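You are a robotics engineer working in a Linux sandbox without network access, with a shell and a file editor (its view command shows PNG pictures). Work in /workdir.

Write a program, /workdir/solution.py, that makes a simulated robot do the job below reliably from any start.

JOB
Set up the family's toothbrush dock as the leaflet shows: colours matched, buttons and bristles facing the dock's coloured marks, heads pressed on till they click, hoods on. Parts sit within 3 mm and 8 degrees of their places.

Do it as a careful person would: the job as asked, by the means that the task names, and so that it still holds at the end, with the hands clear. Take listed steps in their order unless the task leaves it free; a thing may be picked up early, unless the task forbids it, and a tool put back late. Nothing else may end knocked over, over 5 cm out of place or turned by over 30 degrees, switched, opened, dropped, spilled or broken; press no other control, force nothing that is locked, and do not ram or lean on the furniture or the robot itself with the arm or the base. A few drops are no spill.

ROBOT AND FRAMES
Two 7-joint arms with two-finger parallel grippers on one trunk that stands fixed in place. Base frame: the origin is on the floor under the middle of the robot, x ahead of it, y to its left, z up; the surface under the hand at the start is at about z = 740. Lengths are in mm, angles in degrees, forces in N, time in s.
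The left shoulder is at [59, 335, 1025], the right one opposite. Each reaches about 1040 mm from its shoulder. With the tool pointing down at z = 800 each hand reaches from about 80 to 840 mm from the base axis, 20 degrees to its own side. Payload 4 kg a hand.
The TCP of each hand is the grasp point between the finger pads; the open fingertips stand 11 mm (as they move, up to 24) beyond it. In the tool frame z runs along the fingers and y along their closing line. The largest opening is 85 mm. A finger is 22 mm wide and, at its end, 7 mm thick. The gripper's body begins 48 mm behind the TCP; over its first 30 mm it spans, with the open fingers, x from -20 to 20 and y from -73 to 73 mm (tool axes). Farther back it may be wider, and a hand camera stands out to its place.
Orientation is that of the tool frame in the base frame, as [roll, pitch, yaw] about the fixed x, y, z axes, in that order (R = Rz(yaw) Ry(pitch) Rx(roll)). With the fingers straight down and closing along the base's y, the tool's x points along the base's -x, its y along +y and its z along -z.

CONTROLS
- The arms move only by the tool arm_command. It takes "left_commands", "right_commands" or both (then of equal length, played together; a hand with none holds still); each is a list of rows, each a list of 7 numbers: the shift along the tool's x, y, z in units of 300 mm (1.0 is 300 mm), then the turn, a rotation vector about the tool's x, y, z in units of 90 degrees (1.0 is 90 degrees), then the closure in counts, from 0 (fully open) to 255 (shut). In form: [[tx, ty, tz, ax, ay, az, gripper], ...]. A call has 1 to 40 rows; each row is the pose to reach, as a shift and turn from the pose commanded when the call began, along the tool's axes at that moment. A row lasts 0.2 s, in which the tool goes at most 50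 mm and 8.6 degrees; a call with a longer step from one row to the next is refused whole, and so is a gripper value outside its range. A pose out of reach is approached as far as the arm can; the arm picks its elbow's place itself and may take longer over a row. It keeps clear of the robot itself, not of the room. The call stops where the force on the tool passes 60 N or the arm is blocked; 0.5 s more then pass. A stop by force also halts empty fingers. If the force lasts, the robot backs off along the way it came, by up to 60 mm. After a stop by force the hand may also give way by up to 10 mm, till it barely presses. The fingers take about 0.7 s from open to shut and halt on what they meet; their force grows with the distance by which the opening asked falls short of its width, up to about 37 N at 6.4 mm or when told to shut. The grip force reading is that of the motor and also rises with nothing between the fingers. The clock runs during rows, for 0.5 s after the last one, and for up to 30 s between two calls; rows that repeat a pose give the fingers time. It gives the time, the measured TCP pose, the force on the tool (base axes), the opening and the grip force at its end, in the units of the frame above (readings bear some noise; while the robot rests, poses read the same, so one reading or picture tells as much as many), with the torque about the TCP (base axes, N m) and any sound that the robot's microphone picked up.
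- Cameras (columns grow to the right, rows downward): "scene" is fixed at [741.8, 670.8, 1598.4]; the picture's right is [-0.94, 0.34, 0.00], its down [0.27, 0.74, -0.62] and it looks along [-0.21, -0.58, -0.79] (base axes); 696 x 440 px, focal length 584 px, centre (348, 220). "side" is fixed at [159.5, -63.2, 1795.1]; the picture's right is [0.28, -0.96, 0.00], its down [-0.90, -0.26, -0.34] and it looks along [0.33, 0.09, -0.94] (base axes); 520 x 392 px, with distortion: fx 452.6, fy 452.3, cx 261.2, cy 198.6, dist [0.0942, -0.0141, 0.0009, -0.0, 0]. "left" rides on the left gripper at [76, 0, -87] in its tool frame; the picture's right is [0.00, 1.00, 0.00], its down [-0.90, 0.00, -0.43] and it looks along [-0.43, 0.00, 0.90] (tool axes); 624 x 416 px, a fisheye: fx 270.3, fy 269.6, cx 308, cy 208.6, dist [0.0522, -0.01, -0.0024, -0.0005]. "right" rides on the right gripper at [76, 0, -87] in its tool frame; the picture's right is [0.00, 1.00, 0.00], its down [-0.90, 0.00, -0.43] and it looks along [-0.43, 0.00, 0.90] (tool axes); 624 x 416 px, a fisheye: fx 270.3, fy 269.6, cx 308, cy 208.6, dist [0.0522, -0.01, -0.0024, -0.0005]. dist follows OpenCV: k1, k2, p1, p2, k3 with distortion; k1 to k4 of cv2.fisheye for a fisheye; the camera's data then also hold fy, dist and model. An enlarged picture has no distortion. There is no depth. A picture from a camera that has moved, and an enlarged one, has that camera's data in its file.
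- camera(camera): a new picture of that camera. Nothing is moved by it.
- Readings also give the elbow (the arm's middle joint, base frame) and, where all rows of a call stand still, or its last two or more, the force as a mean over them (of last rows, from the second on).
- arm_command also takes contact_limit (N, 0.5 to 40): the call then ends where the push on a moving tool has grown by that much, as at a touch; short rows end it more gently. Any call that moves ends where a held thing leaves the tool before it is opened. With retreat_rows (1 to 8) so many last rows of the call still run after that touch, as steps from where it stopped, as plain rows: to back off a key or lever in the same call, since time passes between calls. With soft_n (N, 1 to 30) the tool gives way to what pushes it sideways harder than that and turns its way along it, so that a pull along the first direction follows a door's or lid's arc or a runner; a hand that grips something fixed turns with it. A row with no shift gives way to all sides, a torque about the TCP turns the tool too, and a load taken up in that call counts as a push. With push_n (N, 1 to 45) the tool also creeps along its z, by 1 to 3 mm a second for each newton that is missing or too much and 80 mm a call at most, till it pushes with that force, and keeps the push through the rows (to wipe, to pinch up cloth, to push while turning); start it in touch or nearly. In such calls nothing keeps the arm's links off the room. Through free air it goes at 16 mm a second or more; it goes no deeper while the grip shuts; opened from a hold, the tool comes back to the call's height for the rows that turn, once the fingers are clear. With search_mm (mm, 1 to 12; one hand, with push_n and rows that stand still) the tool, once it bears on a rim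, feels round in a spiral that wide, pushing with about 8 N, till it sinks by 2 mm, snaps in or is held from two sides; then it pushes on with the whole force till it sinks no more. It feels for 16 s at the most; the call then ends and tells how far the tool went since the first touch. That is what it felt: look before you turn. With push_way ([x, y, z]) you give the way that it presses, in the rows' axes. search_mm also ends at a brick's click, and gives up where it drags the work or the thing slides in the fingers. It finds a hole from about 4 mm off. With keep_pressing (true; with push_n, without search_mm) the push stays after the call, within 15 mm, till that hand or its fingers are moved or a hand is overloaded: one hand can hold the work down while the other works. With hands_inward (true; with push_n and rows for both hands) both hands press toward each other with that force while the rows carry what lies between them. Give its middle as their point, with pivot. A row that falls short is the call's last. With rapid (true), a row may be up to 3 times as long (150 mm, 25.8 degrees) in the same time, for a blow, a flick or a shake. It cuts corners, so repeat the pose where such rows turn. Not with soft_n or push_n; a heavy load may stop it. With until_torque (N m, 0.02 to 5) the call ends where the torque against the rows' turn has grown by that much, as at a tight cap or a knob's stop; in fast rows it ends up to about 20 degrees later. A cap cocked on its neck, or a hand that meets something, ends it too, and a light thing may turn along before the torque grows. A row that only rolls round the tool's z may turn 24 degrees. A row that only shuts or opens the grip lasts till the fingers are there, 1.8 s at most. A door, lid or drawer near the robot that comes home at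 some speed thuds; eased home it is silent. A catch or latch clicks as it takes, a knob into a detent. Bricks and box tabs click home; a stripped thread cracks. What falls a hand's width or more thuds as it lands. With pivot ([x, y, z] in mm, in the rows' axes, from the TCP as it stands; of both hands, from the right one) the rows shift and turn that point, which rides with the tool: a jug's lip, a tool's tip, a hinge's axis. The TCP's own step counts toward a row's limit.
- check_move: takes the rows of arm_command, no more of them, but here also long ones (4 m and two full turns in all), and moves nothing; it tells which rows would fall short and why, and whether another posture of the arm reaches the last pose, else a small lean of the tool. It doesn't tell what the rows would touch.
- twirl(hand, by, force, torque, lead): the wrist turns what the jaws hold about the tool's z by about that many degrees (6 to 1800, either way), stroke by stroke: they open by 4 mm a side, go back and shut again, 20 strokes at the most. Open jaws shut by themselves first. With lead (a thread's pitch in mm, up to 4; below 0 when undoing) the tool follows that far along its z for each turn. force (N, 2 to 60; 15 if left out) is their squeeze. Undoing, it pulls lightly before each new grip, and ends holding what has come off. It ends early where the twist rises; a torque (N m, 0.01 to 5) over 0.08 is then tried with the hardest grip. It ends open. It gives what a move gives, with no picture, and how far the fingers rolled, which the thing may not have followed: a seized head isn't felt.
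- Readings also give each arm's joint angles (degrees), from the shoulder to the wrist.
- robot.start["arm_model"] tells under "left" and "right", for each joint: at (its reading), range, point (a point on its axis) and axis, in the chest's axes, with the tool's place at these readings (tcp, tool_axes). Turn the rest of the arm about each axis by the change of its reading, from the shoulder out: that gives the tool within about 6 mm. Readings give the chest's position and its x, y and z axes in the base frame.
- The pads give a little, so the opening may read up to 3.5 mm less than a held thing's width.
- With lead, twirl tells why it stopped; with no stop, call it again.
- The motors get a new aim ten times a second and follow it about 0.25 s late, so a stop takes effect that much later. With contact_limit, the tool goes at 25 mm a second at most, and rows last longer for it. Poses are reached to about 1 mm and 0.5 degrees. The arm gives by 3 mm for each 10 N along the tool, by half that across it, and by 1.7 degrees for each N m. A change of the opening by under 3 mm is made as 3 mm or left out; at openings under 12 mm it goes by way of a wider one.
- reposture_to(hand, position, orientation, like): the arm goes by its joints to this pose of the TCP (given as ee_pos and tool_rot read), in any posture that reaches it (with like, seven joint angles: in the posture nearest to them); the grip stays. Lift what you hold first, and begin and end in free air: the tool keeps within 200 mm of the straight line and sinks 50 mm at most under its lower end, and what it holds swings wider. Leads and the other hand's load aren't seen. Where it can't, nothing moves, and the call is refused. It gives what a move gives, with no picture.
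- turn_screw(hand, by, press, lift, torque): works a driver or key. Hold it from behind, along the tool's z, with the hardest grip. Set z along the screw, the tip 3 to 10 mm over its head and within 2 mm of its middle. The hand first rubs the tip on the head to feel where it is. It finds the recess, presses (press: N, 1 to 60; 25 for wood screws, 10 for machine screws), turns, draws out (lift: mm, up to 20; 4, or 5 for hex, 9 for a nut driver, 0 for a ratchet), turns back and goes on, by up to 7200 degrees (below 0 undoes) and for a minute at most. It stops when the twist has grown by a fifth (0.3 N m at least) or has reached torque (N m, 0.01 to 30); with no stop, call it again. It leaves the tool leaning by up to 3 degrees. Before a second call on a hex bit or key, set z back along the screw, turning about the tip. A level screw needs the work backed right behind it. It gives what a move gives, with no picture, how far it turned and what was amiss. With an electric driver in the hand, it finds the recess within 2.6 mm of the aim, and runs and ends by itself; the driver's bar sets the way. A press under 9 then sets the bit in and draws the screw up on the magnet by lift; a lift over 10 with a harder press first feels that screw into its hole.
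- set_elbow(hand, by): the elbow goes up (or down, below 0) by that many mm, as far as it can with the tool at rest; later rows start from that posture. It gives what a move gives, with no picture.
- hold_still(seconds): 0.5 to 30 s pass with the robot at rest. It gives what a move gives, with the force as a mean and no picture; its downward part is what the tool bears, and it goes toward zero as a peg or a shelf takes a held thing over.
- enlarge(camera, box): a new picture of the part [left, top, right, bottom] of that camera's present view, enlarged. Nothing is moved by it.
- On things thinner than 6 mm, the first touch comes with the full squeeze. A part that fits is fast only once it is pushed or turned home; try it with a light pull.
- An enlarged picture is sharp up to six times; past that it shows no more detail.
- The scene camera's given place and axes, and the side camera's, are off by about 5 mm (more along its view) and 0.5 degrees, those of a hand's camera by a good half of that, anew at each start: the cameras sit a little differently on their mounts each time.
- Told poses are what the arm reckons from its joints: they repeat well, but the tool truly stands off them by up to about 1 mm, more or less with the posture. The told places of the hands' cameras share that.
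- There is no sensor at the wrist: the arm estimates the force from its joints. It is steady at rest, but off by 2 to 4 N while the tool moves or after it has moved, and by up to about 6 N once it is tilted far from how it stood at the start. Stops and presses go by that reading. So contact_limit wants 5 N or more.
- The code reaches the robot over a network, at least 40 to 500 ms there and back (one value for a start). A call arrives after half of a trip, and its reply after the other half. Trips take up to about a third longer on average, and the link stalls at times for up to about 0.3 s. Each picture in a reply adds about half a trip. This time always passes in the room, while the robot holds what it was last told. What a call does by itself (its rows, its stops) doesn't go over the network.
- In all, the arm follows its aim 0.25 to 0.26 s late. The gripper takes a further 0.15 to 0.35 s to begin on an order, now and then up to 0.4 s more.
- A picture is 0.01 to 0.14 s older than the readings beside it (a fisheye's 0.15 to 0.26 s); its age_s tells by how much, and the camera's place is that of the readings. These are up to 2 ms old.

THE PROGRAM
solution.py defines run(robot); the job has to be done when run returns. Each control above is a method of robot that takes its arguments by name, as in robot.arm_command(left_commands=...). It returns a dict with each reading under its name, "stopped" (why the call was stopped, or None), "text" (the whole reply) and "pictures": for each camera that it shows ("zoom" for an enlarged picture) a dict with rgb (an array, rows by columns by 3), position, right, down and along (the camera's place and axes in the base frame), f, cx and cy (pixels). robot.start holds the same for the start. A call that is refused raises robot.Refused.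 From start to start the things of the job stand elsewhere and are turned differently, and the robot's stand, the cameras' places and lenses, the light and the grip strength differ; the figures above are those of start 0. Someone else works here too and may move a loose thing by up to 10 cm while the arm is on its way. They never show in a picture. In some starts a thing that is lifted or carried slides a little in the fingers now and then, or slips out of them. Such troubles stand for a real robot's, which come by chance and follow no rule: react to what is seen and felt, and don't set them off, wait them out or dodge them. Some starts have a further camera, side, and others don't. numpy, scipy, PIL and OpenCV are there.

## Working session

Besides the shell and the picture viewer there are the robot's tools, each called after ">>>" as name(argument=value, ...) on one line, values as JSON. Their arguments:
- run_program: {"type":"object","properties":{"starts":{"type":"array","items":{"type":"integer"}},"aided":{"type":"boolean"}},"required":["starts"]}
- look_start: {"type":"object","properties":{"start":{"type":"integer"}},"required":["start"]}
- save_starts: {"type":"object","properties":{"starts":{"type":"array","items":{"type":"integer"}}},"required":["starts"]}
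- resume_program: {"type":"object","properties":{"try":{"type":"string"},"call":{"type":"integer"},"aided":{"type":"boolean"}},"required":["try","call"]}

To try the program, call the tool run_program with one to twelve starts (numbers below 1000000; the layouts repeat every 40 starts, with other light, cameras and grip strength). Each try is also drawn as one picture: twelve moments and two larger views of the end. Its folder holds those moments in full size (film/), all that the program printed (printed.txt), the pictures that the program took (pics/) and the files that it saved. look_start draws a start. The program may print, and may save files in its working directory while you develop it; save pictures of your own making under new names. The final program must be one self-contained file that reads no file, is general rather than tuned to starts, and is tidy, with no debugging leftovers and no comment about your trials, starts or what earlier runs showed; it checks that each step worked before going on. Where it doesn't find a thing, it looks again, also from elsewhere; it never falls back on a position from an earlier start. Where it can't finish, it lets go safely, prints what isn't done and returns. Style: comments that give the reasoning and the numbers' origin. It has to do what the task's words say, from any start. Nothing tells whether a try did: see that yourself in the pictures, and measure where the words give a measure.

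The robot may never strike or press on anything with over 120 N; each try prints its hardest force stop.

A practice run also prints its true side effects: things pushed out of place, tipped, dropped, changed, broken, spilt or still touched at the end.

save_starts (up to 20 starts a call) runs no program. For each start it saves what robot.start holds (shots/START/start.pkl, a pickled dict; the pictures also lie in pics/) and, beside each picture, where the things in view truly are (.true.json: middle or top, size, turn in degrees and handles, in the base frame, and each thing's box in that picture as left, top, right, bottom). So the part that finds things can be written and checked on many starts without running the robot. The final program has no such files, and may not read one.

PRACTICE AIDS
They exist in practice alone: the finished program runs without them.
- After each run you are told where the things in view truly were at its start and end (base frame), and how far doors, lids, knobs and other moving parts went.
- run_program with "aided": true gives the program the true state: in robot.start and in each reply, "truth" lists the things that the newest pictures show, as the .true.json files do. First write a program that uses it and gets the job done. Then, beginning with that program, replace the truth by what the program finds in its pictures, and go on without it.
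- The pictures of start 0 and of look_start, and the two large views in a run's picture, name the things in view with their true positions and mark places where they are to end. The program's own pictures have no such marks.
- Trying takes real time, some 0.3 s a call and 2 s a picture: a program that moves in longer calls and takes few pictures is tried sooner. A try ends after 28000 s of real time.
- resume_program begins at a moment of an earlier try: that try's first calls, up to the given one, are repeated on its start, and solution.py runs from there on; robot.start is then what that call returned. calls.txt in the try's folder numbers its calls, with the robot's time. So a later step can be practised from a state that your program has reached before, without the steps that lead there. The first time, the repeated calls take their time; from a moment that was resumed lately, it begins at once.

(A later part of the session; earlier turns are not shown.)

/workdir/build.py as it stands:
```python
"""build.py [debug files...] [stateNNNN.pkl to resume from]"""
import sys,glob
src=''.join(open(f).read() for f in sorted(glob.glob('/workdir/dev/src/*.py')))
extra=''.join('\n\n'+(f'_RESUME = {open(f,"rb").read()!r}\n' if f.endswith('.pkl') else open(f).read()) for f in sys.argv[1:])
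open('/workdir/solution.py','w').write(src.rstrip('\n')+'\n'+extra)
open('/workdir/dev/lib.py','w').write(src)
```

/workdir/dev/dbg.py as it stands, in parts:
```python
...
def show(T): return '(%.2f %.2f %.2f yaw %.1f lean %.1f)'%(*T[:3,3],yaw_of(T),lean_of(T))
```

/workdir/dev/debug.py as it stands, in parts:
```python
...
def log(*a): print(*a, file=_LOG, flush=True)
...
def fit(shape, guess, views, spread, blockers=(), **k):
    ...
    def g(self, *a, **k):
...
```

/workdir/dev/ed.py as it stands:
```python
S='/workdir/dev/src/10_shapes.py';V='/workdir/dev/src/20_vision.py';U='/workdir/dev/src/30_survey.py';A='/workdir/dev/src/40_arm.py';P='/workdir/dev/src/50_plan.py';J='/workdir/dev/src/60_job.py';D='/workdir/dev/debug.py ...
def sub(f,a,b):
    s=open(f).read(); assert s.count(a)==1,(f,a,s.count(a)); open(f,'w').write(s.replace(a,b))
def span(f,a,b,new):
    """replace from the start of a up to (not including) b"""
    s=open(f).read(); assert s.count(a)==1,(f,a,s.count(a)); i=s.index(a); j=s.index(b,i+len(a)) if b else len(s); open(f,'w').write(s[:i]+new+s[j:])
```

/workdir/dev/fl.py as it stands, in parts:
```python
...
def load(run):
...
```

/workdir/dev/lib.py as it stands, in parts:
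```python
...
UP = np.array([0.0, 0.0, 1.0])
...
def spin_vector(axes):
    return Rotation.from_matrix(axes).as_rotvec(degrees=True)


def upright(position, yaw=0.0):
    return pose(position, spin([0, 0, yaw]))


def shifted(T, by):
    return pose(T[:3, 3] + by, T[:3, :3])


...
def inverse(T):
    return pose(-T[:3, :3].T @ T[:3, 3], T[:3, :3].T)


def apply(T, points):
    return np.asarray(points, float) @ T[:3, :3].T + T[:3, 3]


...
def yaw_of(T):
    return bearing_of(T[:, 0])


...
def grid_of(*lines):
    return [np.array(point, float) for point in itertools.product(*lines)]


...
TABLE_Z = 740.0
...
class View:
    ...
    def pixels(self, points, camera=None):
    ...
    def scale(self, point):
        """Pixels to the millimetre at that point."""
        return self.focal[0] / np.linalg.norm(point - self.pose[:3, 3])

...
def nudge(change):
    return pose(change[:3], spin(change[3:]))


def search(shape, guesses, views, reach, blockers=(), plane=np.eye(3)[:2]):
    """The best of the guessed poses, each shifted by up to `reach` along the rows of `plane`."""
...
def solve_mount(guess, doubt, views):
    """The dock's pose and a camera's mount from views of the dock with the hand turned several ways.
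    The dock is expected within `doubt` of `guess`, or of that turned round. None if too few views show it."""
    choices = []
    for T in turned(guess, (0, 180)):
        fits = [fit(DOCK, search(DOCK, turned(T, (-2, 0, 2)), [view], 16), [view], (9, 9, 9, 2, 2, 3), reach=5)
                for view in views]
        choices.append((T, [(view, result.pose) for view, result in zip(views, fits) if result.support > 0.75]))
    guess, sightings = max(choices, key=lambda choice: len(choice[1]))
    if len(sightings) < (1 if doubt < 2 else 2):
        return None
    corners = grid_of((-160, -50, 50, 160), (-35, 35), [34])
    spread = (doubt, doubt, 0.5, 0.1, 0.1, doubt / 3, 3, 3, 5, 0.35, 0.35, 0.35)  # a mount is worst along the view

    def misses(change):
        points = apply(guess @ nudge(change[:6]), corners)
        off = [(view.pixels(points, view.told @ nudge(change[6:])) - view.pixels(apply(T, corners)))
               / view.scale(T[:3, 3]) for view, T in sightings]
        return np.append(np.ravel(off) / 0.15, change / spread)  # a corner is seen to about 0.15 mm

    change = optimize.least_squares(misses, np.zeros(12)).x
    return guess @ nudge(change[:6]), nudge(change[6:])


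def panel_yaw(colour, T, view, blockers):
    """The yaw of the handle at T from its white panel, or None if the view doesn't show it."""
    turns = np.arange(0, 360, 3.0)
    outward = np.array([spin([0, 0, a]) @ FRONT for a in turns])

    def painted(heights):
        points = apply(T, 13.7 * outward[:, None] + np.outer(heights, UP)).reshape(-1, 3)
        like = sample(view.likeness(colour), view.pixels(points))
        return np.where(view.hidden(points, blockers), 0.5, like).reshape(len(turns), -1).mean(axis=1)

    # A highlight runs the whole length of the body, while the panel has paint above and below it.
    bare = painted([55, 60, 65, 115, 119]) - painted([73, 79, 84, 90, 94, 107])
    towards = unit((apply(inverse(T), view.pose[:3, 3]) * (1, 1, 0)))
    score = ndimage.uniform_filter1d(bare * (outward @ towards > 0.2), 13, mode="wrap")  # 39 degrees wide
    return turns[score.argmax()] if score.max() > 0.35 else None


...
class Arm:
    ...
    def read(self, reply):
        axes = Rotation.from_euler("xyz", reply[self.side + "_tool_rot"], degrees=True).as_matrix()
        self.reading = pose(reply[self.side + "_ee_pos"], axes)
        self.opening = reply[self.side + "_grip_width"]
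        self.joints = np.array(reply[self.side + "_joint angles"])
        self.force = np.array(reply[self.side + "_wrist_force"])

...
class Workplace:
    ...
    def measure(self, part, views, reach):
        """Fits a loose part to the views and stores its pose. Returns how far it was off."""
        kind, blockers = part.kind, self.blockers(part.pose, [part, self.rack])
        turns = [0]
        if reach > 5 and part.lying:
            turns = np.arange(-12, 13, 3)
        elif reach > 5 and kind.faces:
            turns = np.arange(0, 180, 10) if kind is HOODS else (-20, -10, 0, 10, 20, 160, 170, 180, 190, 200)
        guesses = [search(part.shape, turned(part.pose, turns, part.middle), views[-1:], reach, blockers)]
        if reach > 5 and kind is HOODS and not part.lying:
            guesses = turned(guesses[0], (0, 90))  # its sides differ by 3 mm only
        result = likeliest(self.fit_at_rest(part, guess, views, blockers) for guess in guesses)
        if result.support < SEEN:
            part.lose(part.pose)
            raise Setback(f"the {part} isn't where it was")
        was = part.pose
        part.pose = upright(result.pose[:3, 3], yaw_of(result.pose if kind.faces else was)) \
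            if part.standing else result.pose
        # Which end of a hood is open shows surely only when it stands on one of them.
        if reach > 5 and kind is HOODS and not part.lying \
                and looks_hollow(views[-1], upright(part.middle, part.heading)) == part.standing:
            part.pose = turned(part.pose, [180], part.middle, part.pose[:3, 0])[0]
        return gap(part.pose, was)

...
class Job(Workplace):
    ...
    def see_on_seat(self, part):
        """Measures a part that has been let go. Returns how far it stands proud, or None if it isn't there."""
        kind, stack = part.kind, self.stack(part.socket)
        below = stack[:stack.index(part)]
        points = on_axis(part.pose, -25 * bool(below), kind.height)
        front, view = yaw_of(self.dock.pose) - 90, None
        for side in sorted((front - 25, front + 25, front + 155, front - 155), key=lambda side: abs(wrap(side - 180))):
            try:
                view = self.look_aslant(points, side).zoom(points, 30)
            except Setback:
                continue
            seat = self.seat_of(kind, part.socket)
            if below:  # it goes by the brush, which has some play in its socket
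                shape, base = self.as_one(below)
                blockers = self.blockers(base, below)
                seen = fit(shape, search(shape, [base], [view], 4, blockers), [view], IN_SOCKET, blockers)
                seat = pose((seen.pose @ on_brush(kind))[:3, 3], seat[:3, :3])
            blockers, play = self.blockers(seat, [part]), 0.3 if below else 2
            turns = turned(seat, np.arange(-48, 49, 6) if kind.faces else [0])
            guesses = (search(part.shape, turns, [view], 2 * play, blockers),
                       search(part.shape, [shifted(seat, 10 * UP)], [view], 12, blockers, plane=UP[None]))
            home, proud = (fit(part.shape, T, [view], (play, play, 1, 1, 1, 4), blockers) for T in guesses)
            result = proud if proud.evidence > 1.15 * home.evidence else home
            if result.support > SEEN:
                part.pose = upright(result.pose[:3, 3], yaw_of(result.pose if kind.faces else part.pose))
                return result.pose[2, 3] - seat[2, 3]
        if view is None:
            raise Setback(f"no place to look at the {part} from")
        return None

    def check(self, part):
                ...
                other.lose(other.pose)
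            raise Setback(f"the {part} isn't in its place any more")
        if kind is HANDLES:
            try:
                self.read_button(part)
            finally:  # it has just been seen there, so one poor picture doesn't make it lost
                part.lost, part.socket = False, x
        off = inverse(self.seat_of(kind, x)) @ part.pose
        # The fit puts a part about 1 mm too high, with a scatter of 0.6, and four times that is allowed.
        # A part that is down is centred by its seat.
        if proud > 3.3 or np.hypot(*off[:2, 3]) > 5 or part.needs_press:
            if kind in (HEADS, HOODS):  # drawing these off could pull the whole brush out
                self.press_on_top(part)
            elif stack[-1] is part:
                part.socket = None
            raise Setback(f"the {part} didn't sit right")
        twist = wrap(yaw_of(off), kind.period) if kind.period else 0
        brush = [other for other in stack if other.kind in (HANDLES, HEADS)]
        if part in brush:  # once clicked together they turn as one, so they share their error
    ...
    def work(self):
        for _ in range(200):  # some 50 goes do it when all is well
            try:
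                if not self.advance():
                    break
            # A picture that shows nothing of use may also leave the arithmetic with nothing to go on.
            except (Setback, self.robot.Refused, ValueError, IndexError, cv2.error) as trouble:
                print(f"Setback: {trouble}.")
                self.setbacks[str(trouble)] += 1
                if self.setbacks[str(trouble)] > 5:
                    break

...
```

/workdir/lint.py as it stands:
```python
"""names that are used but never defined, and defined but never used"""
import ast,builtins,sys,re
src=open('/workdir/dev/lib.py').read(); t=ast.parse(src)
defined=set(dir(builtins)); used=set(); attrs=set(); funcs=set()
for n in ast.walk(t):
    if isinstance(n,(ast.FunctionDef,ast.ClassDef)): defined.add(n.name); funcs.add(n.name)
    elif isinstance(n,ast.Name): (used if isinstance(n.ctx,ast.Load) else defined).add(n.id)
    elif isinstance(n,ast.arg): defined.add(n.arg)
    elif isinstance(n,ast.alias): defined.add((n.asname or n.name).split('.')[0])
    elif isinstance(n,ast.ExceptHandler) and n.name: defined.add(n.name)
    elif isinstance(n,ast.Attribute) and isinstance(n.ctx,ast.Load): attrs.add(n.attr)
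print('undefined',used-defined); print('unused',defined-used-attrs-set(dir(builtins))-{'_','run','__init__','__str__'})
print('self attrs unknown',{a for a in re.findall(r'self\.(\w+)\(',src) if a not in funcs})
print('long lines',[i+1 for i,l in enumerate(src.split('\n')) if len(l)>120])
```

```bash
cd /workdir && grep -n -E "TAKE.*ring|close_on|give_up|SETBACK| measure |truth.*ring| grip " runs/031_start50/log.txt | awk -F: '$1>250' | sed 's/ J\[.*//' | grep -E "ring|SETBACK|measure|grip" | tail -75 | cut -c1-190
```

```text
292:      #261 l give_up_grip (451.9 497.0 797.0 az120 t10) e[ 0.3  0.2 -0.1] w32.5 F[-1.1  1.4 -0.6]
293:!! SETBACK the fingers didn't close well on the yellow collar ring call 261
295:  TAKE pink collar ring (710.4 19.8 740.0 y0.0 l0.0) left face [ 0.   0.  17.2] tilt 20 open 33.2 cost 0.2 goal (619.8 157.2 892.4 y37.7 l0.0)
297:    fit93 measure (709.7 19.1 740.0 y0.0 l0.0)>(710.2 19.3 742.7 y2.0 l0.0) s=0.97 e=51
300:    fit94 measure (709.8 19.3 742.7 y0.0 l0.0)>(710.8 19.3 745.1 y-3.3 l0.0) s=0.99 e=107
302:    fit95 measure (710.8 19.3 745.1 y0.0 l0.0)>(710.9 19.4 745.5 y-1.9 l0.0) s=1.00 e=109
303:        truth pink ring [711  19 744] y158 t0
304:      #272 l grip (708.0 18.5 775.7 az-0 t20) e w11.5 F[-1.8  2.3  1.9]
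305:      #273 l grip (707.8 18.4 773.6 az-0 t20) e w32.5 F[-1.2  0.9 -0.1]
306:      #274 l give_up_grip (708.0 20.0 798.9 az-0 t20) e[ 0.3  0.7 -0.3] w32.5 F[-0.3  0.5 -0.4]
307:!! SETBACK the fingers didn't close well on the pink collar ring call 274
311:  TAKE teal collar ring (659.0 -48.8 740.0 y0.0 l0.0) right face [75.   0.  17.2] tilt 20 open 33.2 cost 0.2 goal (572.3 120.5 892.4 y-52.3 l0.0)
314:    fit96 measure (656.9 -48.8 740.0 y0.0 l0.0)>(656.8 -48.3 741.7 y-1.6 l0.0) s=0.97 e=51
317:    fit97 measure (656.4 -48.3 741.7 y0.0 l0.0)>(656.8 -48.1 742.6 y-3.3 l0.0) s=0.98 e=104
318:      #285 r grip (656.5 -51.5 770.6 az75 t20) e w16.8 F[-0.3  0.5  2. ]
321:        truth teal ring [658 -49 758] y144 t0
324:        truth teal ring [539 127 935] y92 t0
326:        truth teal ring [553  90 935] y92 t0
333:        truth teal ring [571 121 893] y46 t0
335:!! SETBACK the teal collar ring slipped out of the fingers call 295
345:  TAKE yellow collar ring (449.7 500.1 744.2 y0.0 l0.0) left face [285.    0.   17.2] tilt 10 open 33.2 cost 0.0 goal (667.2 193.9 892.4 y37.7 l0.0)
347:    fit104 measure (449.0 500.1 744.2 y0.0 l0.0)>(449.0 500.2 744.4 y1.9 l0.0) s=1.00 e=54
350:    fit105 measure (449.0 500.2 744.4 y0.0 l0.0)>(449.0 500.2 744.4 y1.0 l0.0) s=1.00 e=108
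351:      #308 l grip (448.1 503.9 771.7 az-75 t10) e w16.0 F[-1.6  1.4 -0.5]
354:        truth yellow ring [448 499 779] y71 t0
357:        truth yellow ring [666 219 933] y109 t0
359:        truth yellow ring [641 188 933] y109 t0
368:        truth yellow ring [665 195 893] y109 t0
369:      #320 l grip (664.5 196.9 921.2 az-38 t11) e w26.0 F[-1.1  0.3  0.4]
378:  TAKE pink collar ring (710.9 19.4 745.5 y0.0 l0.0) left face [315.    0.   17.2] tilt 20 open 33.2 cost 0.2 goal (619.8 157.2 892.4 y37.7 l0.0)
380:    fit112 measure (713.0 20.1 745.5 y0.0 l0.0)>(712.9 19.7 745.3 y0.3 l0.0) s=1.00 e=54
383:    fit113 measure (712.5 19.3 745.3 y0.0 l0.0)>(712.8 19.6 745.4 y1.0 l0.0) s=1.00 e=108
384:      #332 l grip (711.0 21.5 774.8 az-45 t20) e w12.3 F[0.2 1.9 1.5]
385:      #333 l grip (710.9 21.6 774.0 az-45 t20) e w33.3 F[-1.7  0.9  0.3]
386:      #334 l give_up_grip (710.5 21.7 799.1 az-45 t20) e[-0.1 -0.2  0. ] w33.3 F[-0.9  0.8 -1.3]
387:!! SETBACK the fingers didn't close well on the pink collar ring call 334
389:  TAKE pink collar ring (712.8 19.6 745.4 y0.0 l0.0) left face [345.    0.   17.2] tilt 20 open 33.2 cost 0.2 goal (619.8 157.2 892.4 y37.7 l0.0)
391:    fit114 measure (714.2 18.9 745.4 y0.0 l0.0)>(714.0 19.2 745.5 y0.2 l0.0) s=0.99 e=53
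394:    fit115 measure (713.6 19.2 745.5 y0.0 l0.0)>(714.0 19.1 745.9 y-6.1 l0.0) s=0.97 e=103
395:        truth pink ring [714  18 744] y154 t1
396:      #342 l grip (711.1 19.8 774.6 az-15 t20) e w12.0 F[-0.5  3.1  1.5]
397:        truth pink ring [712  15 744] y154 t0
398:      #343 l grip (711.0 19.8 774.0 az-15 t20) e w33.3 F[-1.3  1.4 -0.4]
399:      #344 l give_up_grip (710.8 20.4 799.3 az-15 t20) e[-0.1  0.4 -0.2] w33.3 F[-0.8  2.7 -0.7]
400:!! SETBACK the fingers didn't close well on the pink collar ring call 344
402:  TAKE pink collar ring (714.0 19.1 745.9 y0.0 l0.0) left face [330.    0.   17.2] tilt 20 open 33.2 cost 0.2 goal (619.8 157.2 892.4 y37.7 l0.0)
404:    fit116 measure (714.7 14.9 745.9 y0.0 l0.0)>(714.9 15.1 745.5 y-3.1 l0.0) s=1.00 e=54
407:    fit117 measure (714.5 15.1 745.5 y0.0 l0.0)>(714.8 15.1 745.4 y-3.4 l0.0) s=0.99 e=108
408:        truth pink ring [712  11 744] y159 t1
409:      #351 l grip (712.5 16.3 775.8 az-30 t20) e w8.4 F[0.  0.8 3.2]
410:        truth pink ring [710   8 744] y158 t0
411:      #352 l grip (712.6 16.6 776.0 az-30 t20) e w33.3 F[-0.1  0.7 -0.5]
412:      #353 l give_up_grip (711.9 16.7 799.0 az-30 t20) e[-0.1  0.  -0. ] w33.3 F[-0.5  1.3 -0.3]
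413:!! SETBACK the fingers didn't close well on the pink collar ring call 353
415:  TAKE pink collar ring (714.8 15.1 745.4 y0.0 l0.0) left face [300.    0.   17.2] tilt 20 open 33.2 cost 0.2 goal (619.8 157.2 892.4 y37.7 l0.0)
417:    fit118 measure (712.0 8.8 745.4 y0.0 l0.0)>(712.3 8.8 745.0 y0.3 l0.0) s=1.00 e=54
419:  TAKE pink collar ring (712.3 8.8 745.0 y0.0 l0.0) left face [300.    0.   17.2] tilt 20 open 33.2 cost 0.2 goal (619.8 157.2 892.4 y37.7 l0.0)
421:    fit119 measure (712.3 8.8 745.0 y0.0 l0.0)>(712.2 8.8 744.9 y0.5 l0.0) s=1.00 e=54
424:    fit120 measure (712.2 8.8 744.9 y0.0 l0.0)>(712.1 8.8 744.5 y1.2 l0.0) s=1.00 e=108
425:        truth pink ring [712   7 744] y162 t2
426:      #364 l grip (710.8 11.5 774.5 az-60 t20) e w11.5 F[-2.5  1.4  2.1]
427:        truth pink ring [715   9 744] y162 t0
428:      #365 l grip (710.9 11.4 773.5 az-60 t20) e w33.6 F[-2.2 -0.4 -0.2]
429:      #366 l give_up_grip (710.9 11.3 798.4 az-60 t20) e[ 0.4 -0.3  0.2] w33.6 F[-2.1 -0.7 -1.3]
430:!! SETBACK the fingers didn't close well on the pink collar ring call 366
432:  TAKE pink collar ring (712.1 8.8 744.5 y0.0 l0.0) left face [15.   0.  17.2] tilt 20 open 33.2 cost 0.3 goal (619.8 157.2 892.4 y37.7 l0.0)
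434:    fit121 measure (717.0 9.5 744.5 y0.0 l0.0)>(717.3 9.2 745.1 y0.6 l0.0) s=1.00 e=54
436:  TAKE pink collar ring (717.3 9.2 745.1 y0.0 l0.0) left face [15.   0.  17.2] tilt 20 open 33.2 cost 0.4 goal (619.8 157.2 892.4 y37.7 l0.0)
438:    fit122 measure (717.3 9.2 745.1 y0.0 l0.0)>(717.7 9.1 745.4 y-2.4 l0.0) s=1.00 e=54
441:    fit123 measure (717.3 9.1 745.4 y0.0 l0.0)>(717.8 9.1 746.6 y-10.8 l0.0) s=0.89 e=89
442:        truth pink ring [715  15 744] y159 t0
443:      #377 l grip (714.7 8.1 776.4 az15 t20) e w12.0 F[-0.4  2.5  1.1]
444:      #378 l grip (714.8 8.1 776.4 az15 t20) e w32.8 F[0.4 3.2 0.5]
445:      #379 l give_up_grip (715.0 8.4 799.8 az15 t20) e[ 0.3  0.1 -0.4] w32.8 F[-1.8  0.5 -0.6]
446:!! SETBACK the fingers didn't close well on the pink collar ring call 379
```

```bash
cd /workdir && grep -n -B9 -A1 "didn't close well" runs/031_start45/log.txt | sed 's/ J\[.*//' | cut -c1-170
```

```text
401-      #345 r take (458.3 -50.7 816.5 az0 t-30) e[-1.   0.3  0.4] w32.8 F[ 0.7 -1.6  0. ]
402-    fit128 measure (447.3 -52.2 748.6 y-3.0 l90.0)>(448.0 -52.3 749.3 y-1.1 l89.3) s=0.92 e=45
403-      #347 r reach_for (459.1 -52.2 797.3 az-1 t-30) e[-0.2  0.4  0.3] w32.8 F[ 0.  -2.3  0.1]
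404-      #348 r reach_for (459.6 -53.5 772.1 az-1 t-30) e[ 0.3 -0.9  0.1] w32.8 F[ 0.  -2.5  2. ]
405-    fit129 measure (448.8 -52.3 749.3 y-1.1 l89.3)>(447.3 -52.2 748.7 y-1.0 l89.1) s=0.96 e=98
406-        truth pink ring [446 -52 748] y-86 t90
407-      #350 r grip (459.7 -53.3 772.8 az-1 t-30) e w14.4 F[-1.8 -2.8  5.6]
408-      #351 r grip (459.5 -53.2 772.1 az-1 t-30) e w33.2 F[ 0.6 -2.1  0.7]
409-      #352 r give_up_grip (458.3 -52.2 796.0 az-1 t-30) e[-0.3  0.2 -0.3] w33.2 F[-0.4 -2.5 -0.8]
410:!! SETBACK the fingers didn't close well on the pink collar ring call 352
411-FILL collar ring -75.0 call 352 real 505
--
414-      #356 l take (460.7 -52.8 818.1 az-1 t-30) e[ 2.1 -0.4  1.8] w33.6 F[ 1.  -0.4  0. ]
415-    fit130 measure (442.4 -52.4 748.7 y2.0 l89.1)>(443.2 -52.8 749.3 y3.8 l89.3) s=0.92 e=45
416-      #358 l reach_for (454.4 -52.6 797.1 az4 t-30) e[-0.1 -0.6  0.2] w33.6 F[-0.1 -0.6  0. ]
417-      #359 l reach_for (454.6 -52.2 771.9 az4 t-30) e[ 0.1 -0.2  0. ] w33.6 F[ 0.1 -0.7  1.8]
418-    fit131 measure (444.0 -52.8 749.3 y3.8 l89.3)>(442.2 -52.8 748.4 y3.7 l89.1) s=0.96 e=99
419-        truth pink ring [437 -53 748] y-59 t90
420-      #361 l grip (454.6 -51.9 772.2 az4 t-30) e w12.4 F[1.1 0.7 2.4]
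421-      #362 l grip (454.6 -51.8 772.2 az4 t-30) e w33.2 F[ 1.2 -0.2  1.2]
422-      #363 l give_up_grip (453.4 -52.0 796.0 az4 t-30) e[-0.1  0.  -0. ] w33.2 F[ 0.2 -1.1 -2.2]
423:!! SETBACK the fingers didn't close well on the pink collar ring call 363
424-FILL collar ring -75.0 call 363 real 518
```

```bash
cd /workdir && grep -E "MOUNT|solve_mount" runs/031_start50/log.txt | cut -c1-170; echo; for r in runs/02[4-9]* runs/031*; do [ -f $r/log.txt ] && python3 - $r <<'EOF'
import re,sys
L=open(sys.argv[1]+'/log.txt').read().split('\n')
m=[re.sub(r'\s+',' ',l).split('dock')[0].replace('MOUNT ','') for l in L if 'MOUNT' in l]
z={'left':[],'right':[]};cur=None
for l in L:
    if 'TAKE' in l:
        if cur and last is not None: z[cur].append(last)
        cur=None; last=None
        if 'ring' in l and ' l0.0) ' in l.split('face')[0]: cur='left' if ' left ' in l else 'right'
    elif cur and ' measure (' in l:
        last=round(float(l.split('>(')[1].split()[2])-740,1)
if m: print(sys.argv[1][5:],'|'.join(x.strip() for x in m),z)
EOF
done | cut -c1-220
```

```text
    fit1 solve_mount (678.4 202.6 740.0 y38.0 l0.0)>(677.3 201.1 746.1 y37.8 l0.2) s=1.00 e=911
    fit2 solve_mount (679.2 204.2 740.0 y38.0 l0.0)>(679.6 202.3 746.8 y37.8 l0.5) s=1.00 e=727
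    fit3 solve_mount (680.0 203.4 740.0 y38.0 l0.0)>(681.9 204.5 747.1 y37.8 l0.4) s=1.00 e=965
    fit4 solve_mount (679.2 205.0 740.0 y38.0 l0.0)>(678.6 208.9 744.9 y37.8 l0.6) s=1.00 e=875
    fit5 solve_mount (680.0 203.4 740.0 y-142.0 l0.0)>(677.2 201.0 746.2 y-142.2 l0.2) s=0.56 e=237
    fit6 solve_mount (682.4 206.6 740.0 y-142.0 l0.0)>(680.9 203.2 746.1 y-142.2 l1.6) s=0.56 e=188
    fit7 solve_mount (686.4 208.2 740.0 y-142.0 l0.0)>(681.9 204.4 747.2 y-142.2 l0.5) s=0.57 e=267
    fit8 solve_mount (678.4 204.2 740.0 y-142.0 l0.0)>(678.2 206.2 742.5 y-142.1 l0.5) s=0.53 e=185
  MOUNT left 4 views [-0.8  0.9  4. ] [-0.5 -3.2 -2. ] dock (678.7 204.4 740.0 y38.0 l0.0)
    fit9 solve_mount (677.1 206.0 740.0 y38.0 l0.0)>(676.7 205.8 741.3 y38.0 l0.3) s=1.00 e=1156
    fit10 solve_mount (677.9 204.4 740.0 y38.0 l0.0)>(677.5 203.4 741.6 y38.0 l0.4) s=1.00 e=708
    fit11 solve_mount (675.5 202.8 740.0 y38.0 l0.0)>(674.9 202.8 740.5 y38.1 l0.3) s=0.99 e=907
    fit12 solve_mount (672.3 205.2 740.0 y38.0 l0.0)>(673.9 205.6 738.4 y38.1 l0.0) s=0.99 e=900
    fit13 solve_mount (677.1 206.0 740.0 y-142.0 l0.0)>(676.7 205.8 741.5 y-142.0 l0.3) s=0.57 e=323
    fit14 solve_mount (677.9 204.4 740.0 y-142.0 l0.0)>(676.5 202.1 743.1 y-142.1 l0.2) s=0.56 e=186
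    fit15 solve_mount (675.5 202.8 740.0 y-142.0 l0.0)>(675.1 202.7 740.9 y-141.8 l0.4) s=0.53 e=200
    fit16 solve_mount (672.3 205.2 740.0 y-142.0 l0.0)>(674.0 205.6 738.4 y-141.9 l0.1) s=0.55 e=224
  MOUNT right 4 views [0.1 1.8 0.2] [-0.6 -0.9  3.5] dock (675.6 203.4 740.0 y37.7 l0.0)

024_start11 left 4 views [-3.5 0.9 -2.3] [ 2.1 -0.3 -1.9]|right 4 views [-2.3 0.8 1.9] [ 2.5 1. -0.2] {'left': [0.0, 2.1, 1.3, 1.5], 'right': [1.3]}
024_start12 right 4 views [-1.1 2.5 2.3] [ 0.4 2.4 -1. ]|left 4 views [-1.6 2.9 3.4] [-1. -1. -2.6] {'left': [1.4, 0.6], 'right': [1.3, 1.3]}
024_start13 left 4 views [ 1.2 -1. -6.6] [-1.8 -3.4 0. ]|right 4 views [ 1.1 0.8 -2.7] [ 0.4 3.2 -0.3] {'left': [1.6, 1.4, 1.4, 2.0], 'right': []}
024_start6 left 4 views [-2.1 -0.5 -0.3] [ 2.6 1.6 -1. ]|right 2 views [-2.7 -0.8 5.9] [ 1.3 -0.5 -2.3] {'left': [2.2, 1.6, 2.6, 1.9, 1.8], 'right': []}
025_start14 right 4 views [-1.5 -0.2 1.7] [-2.5 -1.5 1.2]|left 4 views [-1.3 1.3 -0.3] [-0.6 -1.1 0.6] {'left': [], 'right': [2.0, 1.6, 2.0, 1.7]}
025_start15 left 4 views [ 1.2 -0.9 5.8] [-0.9 -3.4 0.3]|right 4 views [-1.6 1. -2.2] [1.1 1.4 0.3] {'left': [1.4, 0.7, 0.8, 0.9], 'right': [2.5]}
025_start16 left 4 views [ 3. -0.9 0.5] [ 2.3 -1. 3.1]|right 4 views [-0.7 -0.9 -2.6] [ 0.5 0.2 -0.8] {'left': [1.0, 1.1, 0.0, 1.0], 'right': []}
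025_start17 left 4 views [-2.1 2.5 4.9] [-1. -2.8 -1. ]|right 4 views [-3.8 1.3 2.9] [-0.8 -0.2 2.4] {'left': [1.1, 0.0, 0.2, 1.4], 'right': [0.9]}
025_start18 left 4 views [-0.8 1.2 -1.5] [ 1.9 -1. 2.5]|right 4 views [ 1.1 -1.8 -0.1] [0.6 1.4 1.2] {'left': [2.1, 1.2, 1.7, 1.5], 'right': []}
025_start19 left 4 views [ 1.5 3.8 -6.9] [ 0.3 -0.1 -0.6]|right 4 views [ 0.4 -1.4 -4.9] [-1.1 0. 1.6] {'left': [1.8, 1.6, 1.8, 1.4], 'right': [0.6]}
027_start19 left 4 views [ 1.2 3.3 -6. ] [-0.4 0.1 -0.4]|right 4 views [ 0.3 -1.1 -4.8] [-0.5 0.2 1.6] {'left': [1.7, 1.8, 1.5, 1.4], 'right': []}
027_start46 left 4 views [-0.5 0.7 -5.6] [ 2.2 -0.2 -1.1]|right 2 views [-1.1 -1.2 -3.8] [ 4.3 -2.8 -2.4] {'left': [1.7, 1.8, 1.6, 1.6], 'right': []}
027_start47 right 4 views [-1.9 -2.2 -2.7] [ 1.4 -2.3 5.1]|left 4 views [ 1.4 -1. 2.6] [ 1. -0.9 -0.2] {'left': [2.0, 0.5, 1.9], 'right': [2.5]}
027_start49 right 4 views [-0.2 -1. -1.6] [-1.4 0.1 1.5]|left 4 views [ 0.2 -2.1 -3.2] [3.5 1.1 0.1] {'left': [1.7, 2.5], 'right': [1.8, 1.5, 1.4]}
027_start51 left 4 views [-1.1 -1.4 -1.5] [-0.6 2.3 0.6]|right 4 views [-2.1 -2.6 3. ] [ 1.1 2.4 -0.1] {'left': [1.3, 1.2, 1.4], 'right': [1.5, 2.2]}
027_start53 left 4 views [ 0.4 -2. 2.2] [-0. 0.7 3.1]|right 4 views [ 2.5 0.1 -1. ] [ 3.9 3.3 -3.7] {'left': [0.5, 0.5, 1.2, 0.6], 'right': []}
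029_start42 right 4 views [ 2.5 0.8 -0.3] [-1.3 -1.7 3.3]|left 4 views [-0.4 -1.7 0.8] [ 0.4 -1.2 -0.7] {'left': [2.4, 2.9, 2.4, 1.5, 1.4], 'right': []}
029_start46 left 4 views [-0.7 0.5 -6. ] [ 1.7 0.1 -1. ]|right 2 views [-1.1 -1.1 -4. ] [ 4.3 -2.7 -2.6] {'left': [1.9, 2.1, 1.8, 1.7], 'right': []}
029_start49 right 4 views [-0.3 -1.4 -0.9] [-1.9 0.5 0.5]|left 4 views [ 0. -1.9 -3.4] [3.5 1.3 0.1] {'left': [0.0, 2.4, 2.1], 'right': [1.5, 1.5, 0.8]}
029_start53 left 4 views [ 0.3 -1.9 2.9] [0.2 0.9 2.4]|right 4 views [ 2.4 -0.1 -0.2] [ 4. 3.4 -3.9] {'left': [0.4, 0.8, 0.0, 0.8], 'right': []}
031_start40 left 4 views [ 1.7 -1.2 -0.4] [-0.6 -2.6 -0.9]|right 4 views [0.3 2.4 3. ] [-0.3 0.8 2.7] {'left': [1.1, 0.8, 0.7], 'right': [0.0]}
031_start43 right 4 views [1.9 0.1 3.2] [-1.9 1.7 0.7]|left 4 views [-0.7 -2. 1.6] [-1.8 1. 0.9] {'left': [1.4, 0.9, 0.0, 0.6], 'right': [0.6]}
031_start45 left 4 views [ 0.6 -0.4 -1. ] [ 0.8 -1.5 0.3]|right 4 views [ 2.6 -1.1 -0.7] [-0. 0.1 0.3] {'left': [1.0, 1.0, 1.8, 0.9, 1.2, 1.1, 1.1], 'right': []}
031_start48 right 4 views [-0.3 2.1 3.6] [0.9 2.1 1.5]|left 4 views [-0.1 1.6 -3.2] [0.5 1.1 0.9] {'left': [1.1, 1.0, 0.0, 2.0], 'right': [1.1]}
031_start50 left 4 views [-0.8 0.9 4. ] [-0.5 -3.2 -2. ]|right 4 views [0.1 1.8 0.2] [-0.6 -0.9 3.5] {'left': [3.4, 4.2, 5.5, 4.4, 5.4, 5.9, 5.4, 5.0, 4.5, 5.1], 'right': [2.6]}
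031_start62 left 4 views [-1.9 -2.1 1.4] [-0.7 0.6 1.9]|right 4 views [ 0.6 -2.8 -4. ] [-0.3 -1.3 -0.9] {'left': [1.7, 1.0, 1.7], 'right': [2.1]}
031_start63 right 4 views [-0.5 1.7 4.2] [ 1.6 0.4 -0.8]|left 4 views [ 0.3 -2.2 -8.9] [-0.4 -1. -1.1] {'left': [], 'right': [1.8, 1.5, 0.9, 0.6]}
031_start64 left 4 views [-3.1 -0.9 -2.2] [ 1.7 -2.3 0.4]|right 4 views [ 0.3 -3.7 -6.4] [-1. 0.6 0.2] {'left': [0.4, 1.1, 0.9, 0.4], 'right': []}
```

```bash
cd /workdir && cat dev/fl.py
```

```text
"""load the fits of a run"""
from dbg import *
import os
def load(run):
    run=glob.glob(f'/workdir/runs/{run}*')[0] if not os.path.isdir(run) else run
    pics={}
    for j in glob.glob(run+'/pics/*.json'):
        if 'true' in j: continue
        p=json.load(open(j)); pics[tuple(np.round(list(p['position'])+[p['f'],p['cx'],p['cy']],2))]=j.replace('.json','.png')
    mk=lambda s:[Piece(*p) for p in s]
    out=[None]; f=open(run+'/fits.pkl','rb')
    while True:
        try: out.append(pickle.load(f))
        except EOFError: break
    def get(i):
        d=dict(out[i]); d['shape']=mk(d['shape']); d['blockers']=[(mk(s),T) for s,T in d['blockers']]; vs=[]
        for v in d['views']:
            e=Eye(); e.mount=v['mount']; e.table_tint=v['tint']
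            vs.append(View(loadpic(pics[tuple(np.round(v['n'],2))]),e,[(mk(s),T) for s,T in v['blockers']]))
        d['views']=vs; return d
    get.raw=out
    return get
```

```bash
cd /workdir && python3 build.py && cat > /tmp/c.py <<'EOF'
import sys; sys.path.insert(0,'/workdir/dev')
from fl import *
import re
data={}
for run in sorted(glob.glob('/workdir/runs/02[4-9]*')+glob.glob('/workdir/runs/031*')):
    if not os.path.exists(run+'/fits.pkl') or not os.path.exists(run+'/pics'): continue
    L=open(run+'/log.txt').read().split('\n')
    if not any('MOUNT' in l for l in L): continue
    try: g=load(run)
    except Exception as e: print(run,e); continue
    cal={};cur=[]; rings={'left':[],'right':[]}; side=None; last=None; tr=None
    for l in L:
        if 'solve_mount' in l: cur.append(int(l.split()[0][3:]))
        if 'MOUNT' in l:
            ds=[g(i) for i in cur]; n=len(ds)//2; a,b=ds[:n],ds[n:]
            a=max((a,b),key=lambda q:sum(d['support']>.75 for d in q))
            cal[l.split()[1]]=[(d['views'][0].told,d['pose']) for d in a if d['support']>.75]; cur=[]
        if 'TAKE' in l:
            if side and last: rings[side].append(last)
            side=None; last=None
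            if 'ring' in l and ' l0.0) ' in l.split('face')[0]: side='left' if ' left ' in l else 'right'
        elif side and ' measure (' in l:
            d=g.raw[int(l.split()[0][3:])]
            if len(d['views'])==2: last=(d['views'][-1]['told'],d['views'][-1]['mount'],d['pose'])
    m=re.search(r'truth.*?dock \[ *(-?\d+) +(-?\d+) +(\d+)\] y(-?\d+)','\n'.join(L))
    data[run.split('/')[-1]]=dict(cal=cal,rings=rings,dock=[float(x) for x in m.groups()] if m else None)
pickle.dump(data,open('/tmp/cal.pkl','wb')); print(len(data))
EOF
python3 /tmp/c.py; cat > /tmp/d.py <<'EOF'
import sys; sys.path.insert(0,'/workdir/dev')
from dbg import *
data=pickle.load(open('/tmp/cal.pkl','rb'))
corners = grid_of((-160, -50, 50, 160), (-35, 35), [34])
def pix(cam,P):
    s=apply(inverse(cam),P); return s[:,:2]/s[:,2:]
def solve(sight,guess,doubt,zs=0.5,per=None,sig=0.15):
    n=len(sight)
    spread=np.array([doubt, doubt, zs, 0.1, 0.1, doubt / 3, 3, 3, 5, 0.35, 0.35, 0.35]+(list(per)*n if per else []))
    def misses(c):
        P=apply(guess@nudge(c[:6]),corners); off=[]
        for i,(told,T) in enumerate(sight):
            cam=told@nudge(c[6:12])
            if per: cam=cam@nudge(c[12+6*i:18+6*i])
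            off.append((pix(cam,P)-pix(told,apply(T,corners)))*np.linalg.norm(T[:3,3]-told[:3,3]))
        return np.append(np.ravel(off)/sig,c/spread)
    r=optimize.least_squares(misses,np.zeros(len(spread))); c=r.x
    return guess@nudge(c[:6]),nudge(c[6:12]),np.sqrt(np.mean(r.fun[:16*n]**2))*sig
if __name__=='__main__':
  for name,kw in dict(now={},fixed=dict(zs=0.05),per=dict(zs=0.5,per=(.5,.5,.5,.06,.06,.06)),per2=dict(zs=0.3,per=(.7,.7,.7,.1,.1,.1))).items():
    zs=[];dd=[];out=[];dz=[]
    for run,d in data.items():
        guess=None;row=[]
        for side,sight in d['cal'].items():
            first=guess is None
            if first: guess=upright((*np.mean([T[:2,3] for _,T in sight],0),740),yaw_of(sight[0][1]))
            D,M,rms=solve(sight,guess,8 if first else 1,**kw)
            if d['dock']: dd.append(D[:2,3]-d['dock'][:2])
            guess=upright((*D[:2,3],740),yaw_of(D))
            z=[(told@M@inverse(told@m)@P)[2,3]-740 for told,m,P in d['rings'][side]]
            if z: zs.append(np.mean(z)); dz.append(D[2,3]-740)
            if 'start50' in run: row.append((side,round(D[2,3]-740,1),M[:3,3].round(1),round(rms,2),np.round(z,1)[:3]))
        out+=row
    print(name,'ring z mean %.2f sd %.2f max %.1f min %.1f'%(np.mean(zs),np.std(zs),max(zs),min(zs)),'dock z mean %.2f sd %.2f corr %.2f'%(np.mean(dz),np.std(dz),np.corrcoef(zs,dz)[0,1]),'dock xy',np.mean(dd,0),np.std(dd,0),np.abs(dd).max(0)); print('   ',out)
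EOF
python3 /tmp/d.py
```

```text
28
now ring z mean 1.49 sd 0.79 max 4.8 min 0.0 dock z mean 0.62 sd 0.58 corr 0.76 dock xy [-0.35 -0.16] [0.76 0.66] [2.38 1.36]
    [('left', np.float64(2.9), array([-0.8,  0.9,  4. ]), np.float64(0.23), array([3.4, 4.2, 5.5])), ('right', np.float64(0.9), array([0.1, 1.8, 0.2]), np.float64(0.26), array([2.6]))]
fixed ring z mean 1.10 sd 0.54 max 2.8 min -0.0 dock z mean 0.10 sd 0.10 corr 0.42 dock xy [-0.23 -0.15] [0.78 0.66] [2.11 1.36]
    [('left', np.float64(0.5), array([-0.5,  0.3,  6. ]), np.float64(0.49), array([1.3, 2.1, 3.5])), ('right', np.float64(0.1), array([0.3, 1.5, 0.7]), np.float64(0.29), array([2.1]))]
per ring z mean 1.00 sd 0.56 max 2.8 min -0.1 dock z mean 0.12 sd 0.12 corr 0.33 dock xy [-0.2  -0.16] [0.73 0.6 ] [1.72 1.29]
    [('left', np.float64(0.6), array([-1.2, -0.5,  6. ]), np.float64(0.06), array([1.3, 2.1, 3.5])), ('right', np.float64(-0.0), array([0.7, 2.4, 1. ]), np.float64(0.06), array([1.7]))]
per2 ring z mean 0.91 sd 0.54 max 2.3 min -0.1 dock z mean 0.03 sd 0.03 corr 0.24 dock xy [-0.16 -0.17] [0.71 0.57] [1.64 1.28]
    [('left', np.float64(0.2), array([-1. , -0.7,  6.4]), np.float64(0.05), array([0.8, 1.6, 3.1])), ('right', np.float64(-0.0), array([0.7, 2.4, 1.2]), np.float64(0.05), array([1.6]))]
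```

```bash
cd /workdir && cat > /tmp/e.py <<'EOF'
import sys; sys.path.insert(0,'/workdir/dev')
from ed import *
span(V,"    spread = (doubt, doubt, 0.5, 0.1, 0.1, doubt / 3,","def panel_yaw",'''    # The dock stands flat on the table, and a mount is worst along the view. In each posture the
    # tool also stands off its told pose in another way, by up to 1 mm.
    spreads = np.array([(doubt, doubt, 0.3, 0.1, 0.1, doubt / 3), (3, 3, 5, 0.35, 0.35, 0.35)]
                       + [(0.7, 0.7, 0.7, 0.1, 0.1, 0.1)] * len(sightings))

    def misses(change):
        dock, mount, *postures = map(nudge, change.reshape(-1, 6))
        off = [(view.pixels(apply(guess @ dock, corners), view.told @ mount @ posture) - view.pixels(apply(T, corners)))
               / view.scale(T[:3, 3]) for (view, T), posture in zip(sightings, postures)]
        return np.append(np.ravel(off) / 0.15, change / spreads.ravel())  # a corner is seen to about 0.15 mm

    change = optimize.least_squares(misses, np.zeros(spreads.size)).x
    return guess @ nudge(change[:6]), nudge(change[6:12])


''')
sub(J,'''            if part.standing else result.pose
        # Which end''','''            if part.standing else result.pose
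        # Depth is what a camera is least sure of, and the pads have only a few mm of a ring to hold.
        hover = apply(part.pose, part.corners)[:, 2].min() - TABLE_Z
        if 2 < hover < 7:  # the rack and the sockets are higher than that
            part.pose = shifted(part.pose, (2 - hover) * UP)
        # Which end''')
sub(J,"if self.setbacks[str(trouble)] > 5:","if self.setbacks[str(trouble)] > 8:")
sub(J,"for _ in range(200):","for _ in range(250):")
EOF
python3 /tmp/e.py && python3 build.py && python3 lint.py && cat > /tmp/t2.py <<'EOF'
import sys; sys.path.insert(0,'/workdir/dev')
from fl import *
for run,ids in (('031_start50',(1,2,3,4)),('031_start50',(9,10,11,12)),('031_start40',(1,2,3,4))):
    g=load(run); ds=[g(i) for i in ids]; t=time.time()
    D,M=solve_mount(upright(ds[0]['guess'][:3,3],yaw_of(ds[0]['guess'])),8,[d['views'][0] for d in ds]); print(show(D),M[:3,3],spin_vector(M[:3,:3]),round(time.time()-t,1))
EOF
python3 /tmp/t2.py; grep -c "check .*off" runs/031_start50/log.txt; grep -h "   off " runs/031_start50/log.txt | cut -c1-60; for r in runs/029* runs/031*; do grep -h "   off " $r/log.txt | awk '{print $2}'; done | python3 -c "
import sys,numpy as np
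v=np.array([float(x) for x in sys.stdin.read().split() if x!='None']);print(len(v),v.mean(),v.std(),np.sort(v)[-6:],np.sort(v)[:4])"
```

```text
undefined set()
unused set()
self attrs unknown set()
long lines []
(679.38 204.14 740.16 yaw 37.7 lean 0.1) [-0.98 -0.67  6.44] [-0.22 -0.24 -0.  ] 0.9
(675.90 203.86 740.03 yaw 37.9 lean 0.1) [0.33 2.58 0.95] [ 0.13 -0.14  0.1 ] 1.0
(569.18 55.59 740.02 yaw -90.2 lean 0.1) [ 1.35 -1.28  0.29] [-0.03 -0.22 -0.04] 1.0
0
   off 0.6 (2.4 1.4 0.6 y44.8 l0.0)
   off 0.6 (0.9 0.5 0.6 y-0.0 l0.0)
   off 0.6 (1.4 0.1 0.6 y-0.0 l0.0)
   off 0.7 (0.5 1.0 0.7 y-0.0 l0.0)
   off 0.3 (-0.6 1.2 0.3 y0.0 l0.0)
   off 0.7 (0.4 1.2 0.7 y-0.0 l0.0)
   off 0.7 (2.1 2.0 2.0 y45.0 l0.0)
   off -0.3 (-2.9 3.5 -0.8 y-90.0 l0.0)
   off 0.3 (1.9 3.3 1.3 y-0.0 l0.0)
298 0.33557046979865773 0.5523681567618441 [1.5 1.7 1.8 1.8 1.8 2. ] [-1.  -1.  -0.9 -0.9]
```

```bash
cd /workdir && cat > /tmp/e.py <<'EOF'
import sys; sys.path.insert(0,'/workdir/dev')
from ed import *
sub(J,'''        # The fit puts a part about 1 mm too high, with a scatter of 0.6, and four times that is allowed.
        # A part that is down is centred by its seat.
        if proud > 3.3 or np.hypot(*off[:2, 3]) > 5 or part.needs_press:''','''        # A fitted height is good to 2 mm. A part that is down is centred by its seat, so the wide
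        # limit for its place only has to allow for the arms, which may disagree by 4 mm.
        if proud > 3.3 or np.hypot(*off[:2, 3]) > 7 or part.needs_press:''')
sub(J,"seen = fit(shape, search(shape, [base], [view], 4, blockers)","seen = fit(shape, search(shape, [base], [view], 6, blockers)")
EOF
python3 /tmp/e.py && python3 build.py dev/debug.py && python3 lint.py
```

```text
undefined set()
unused set()
self attrs unknown set()
long lines []
```

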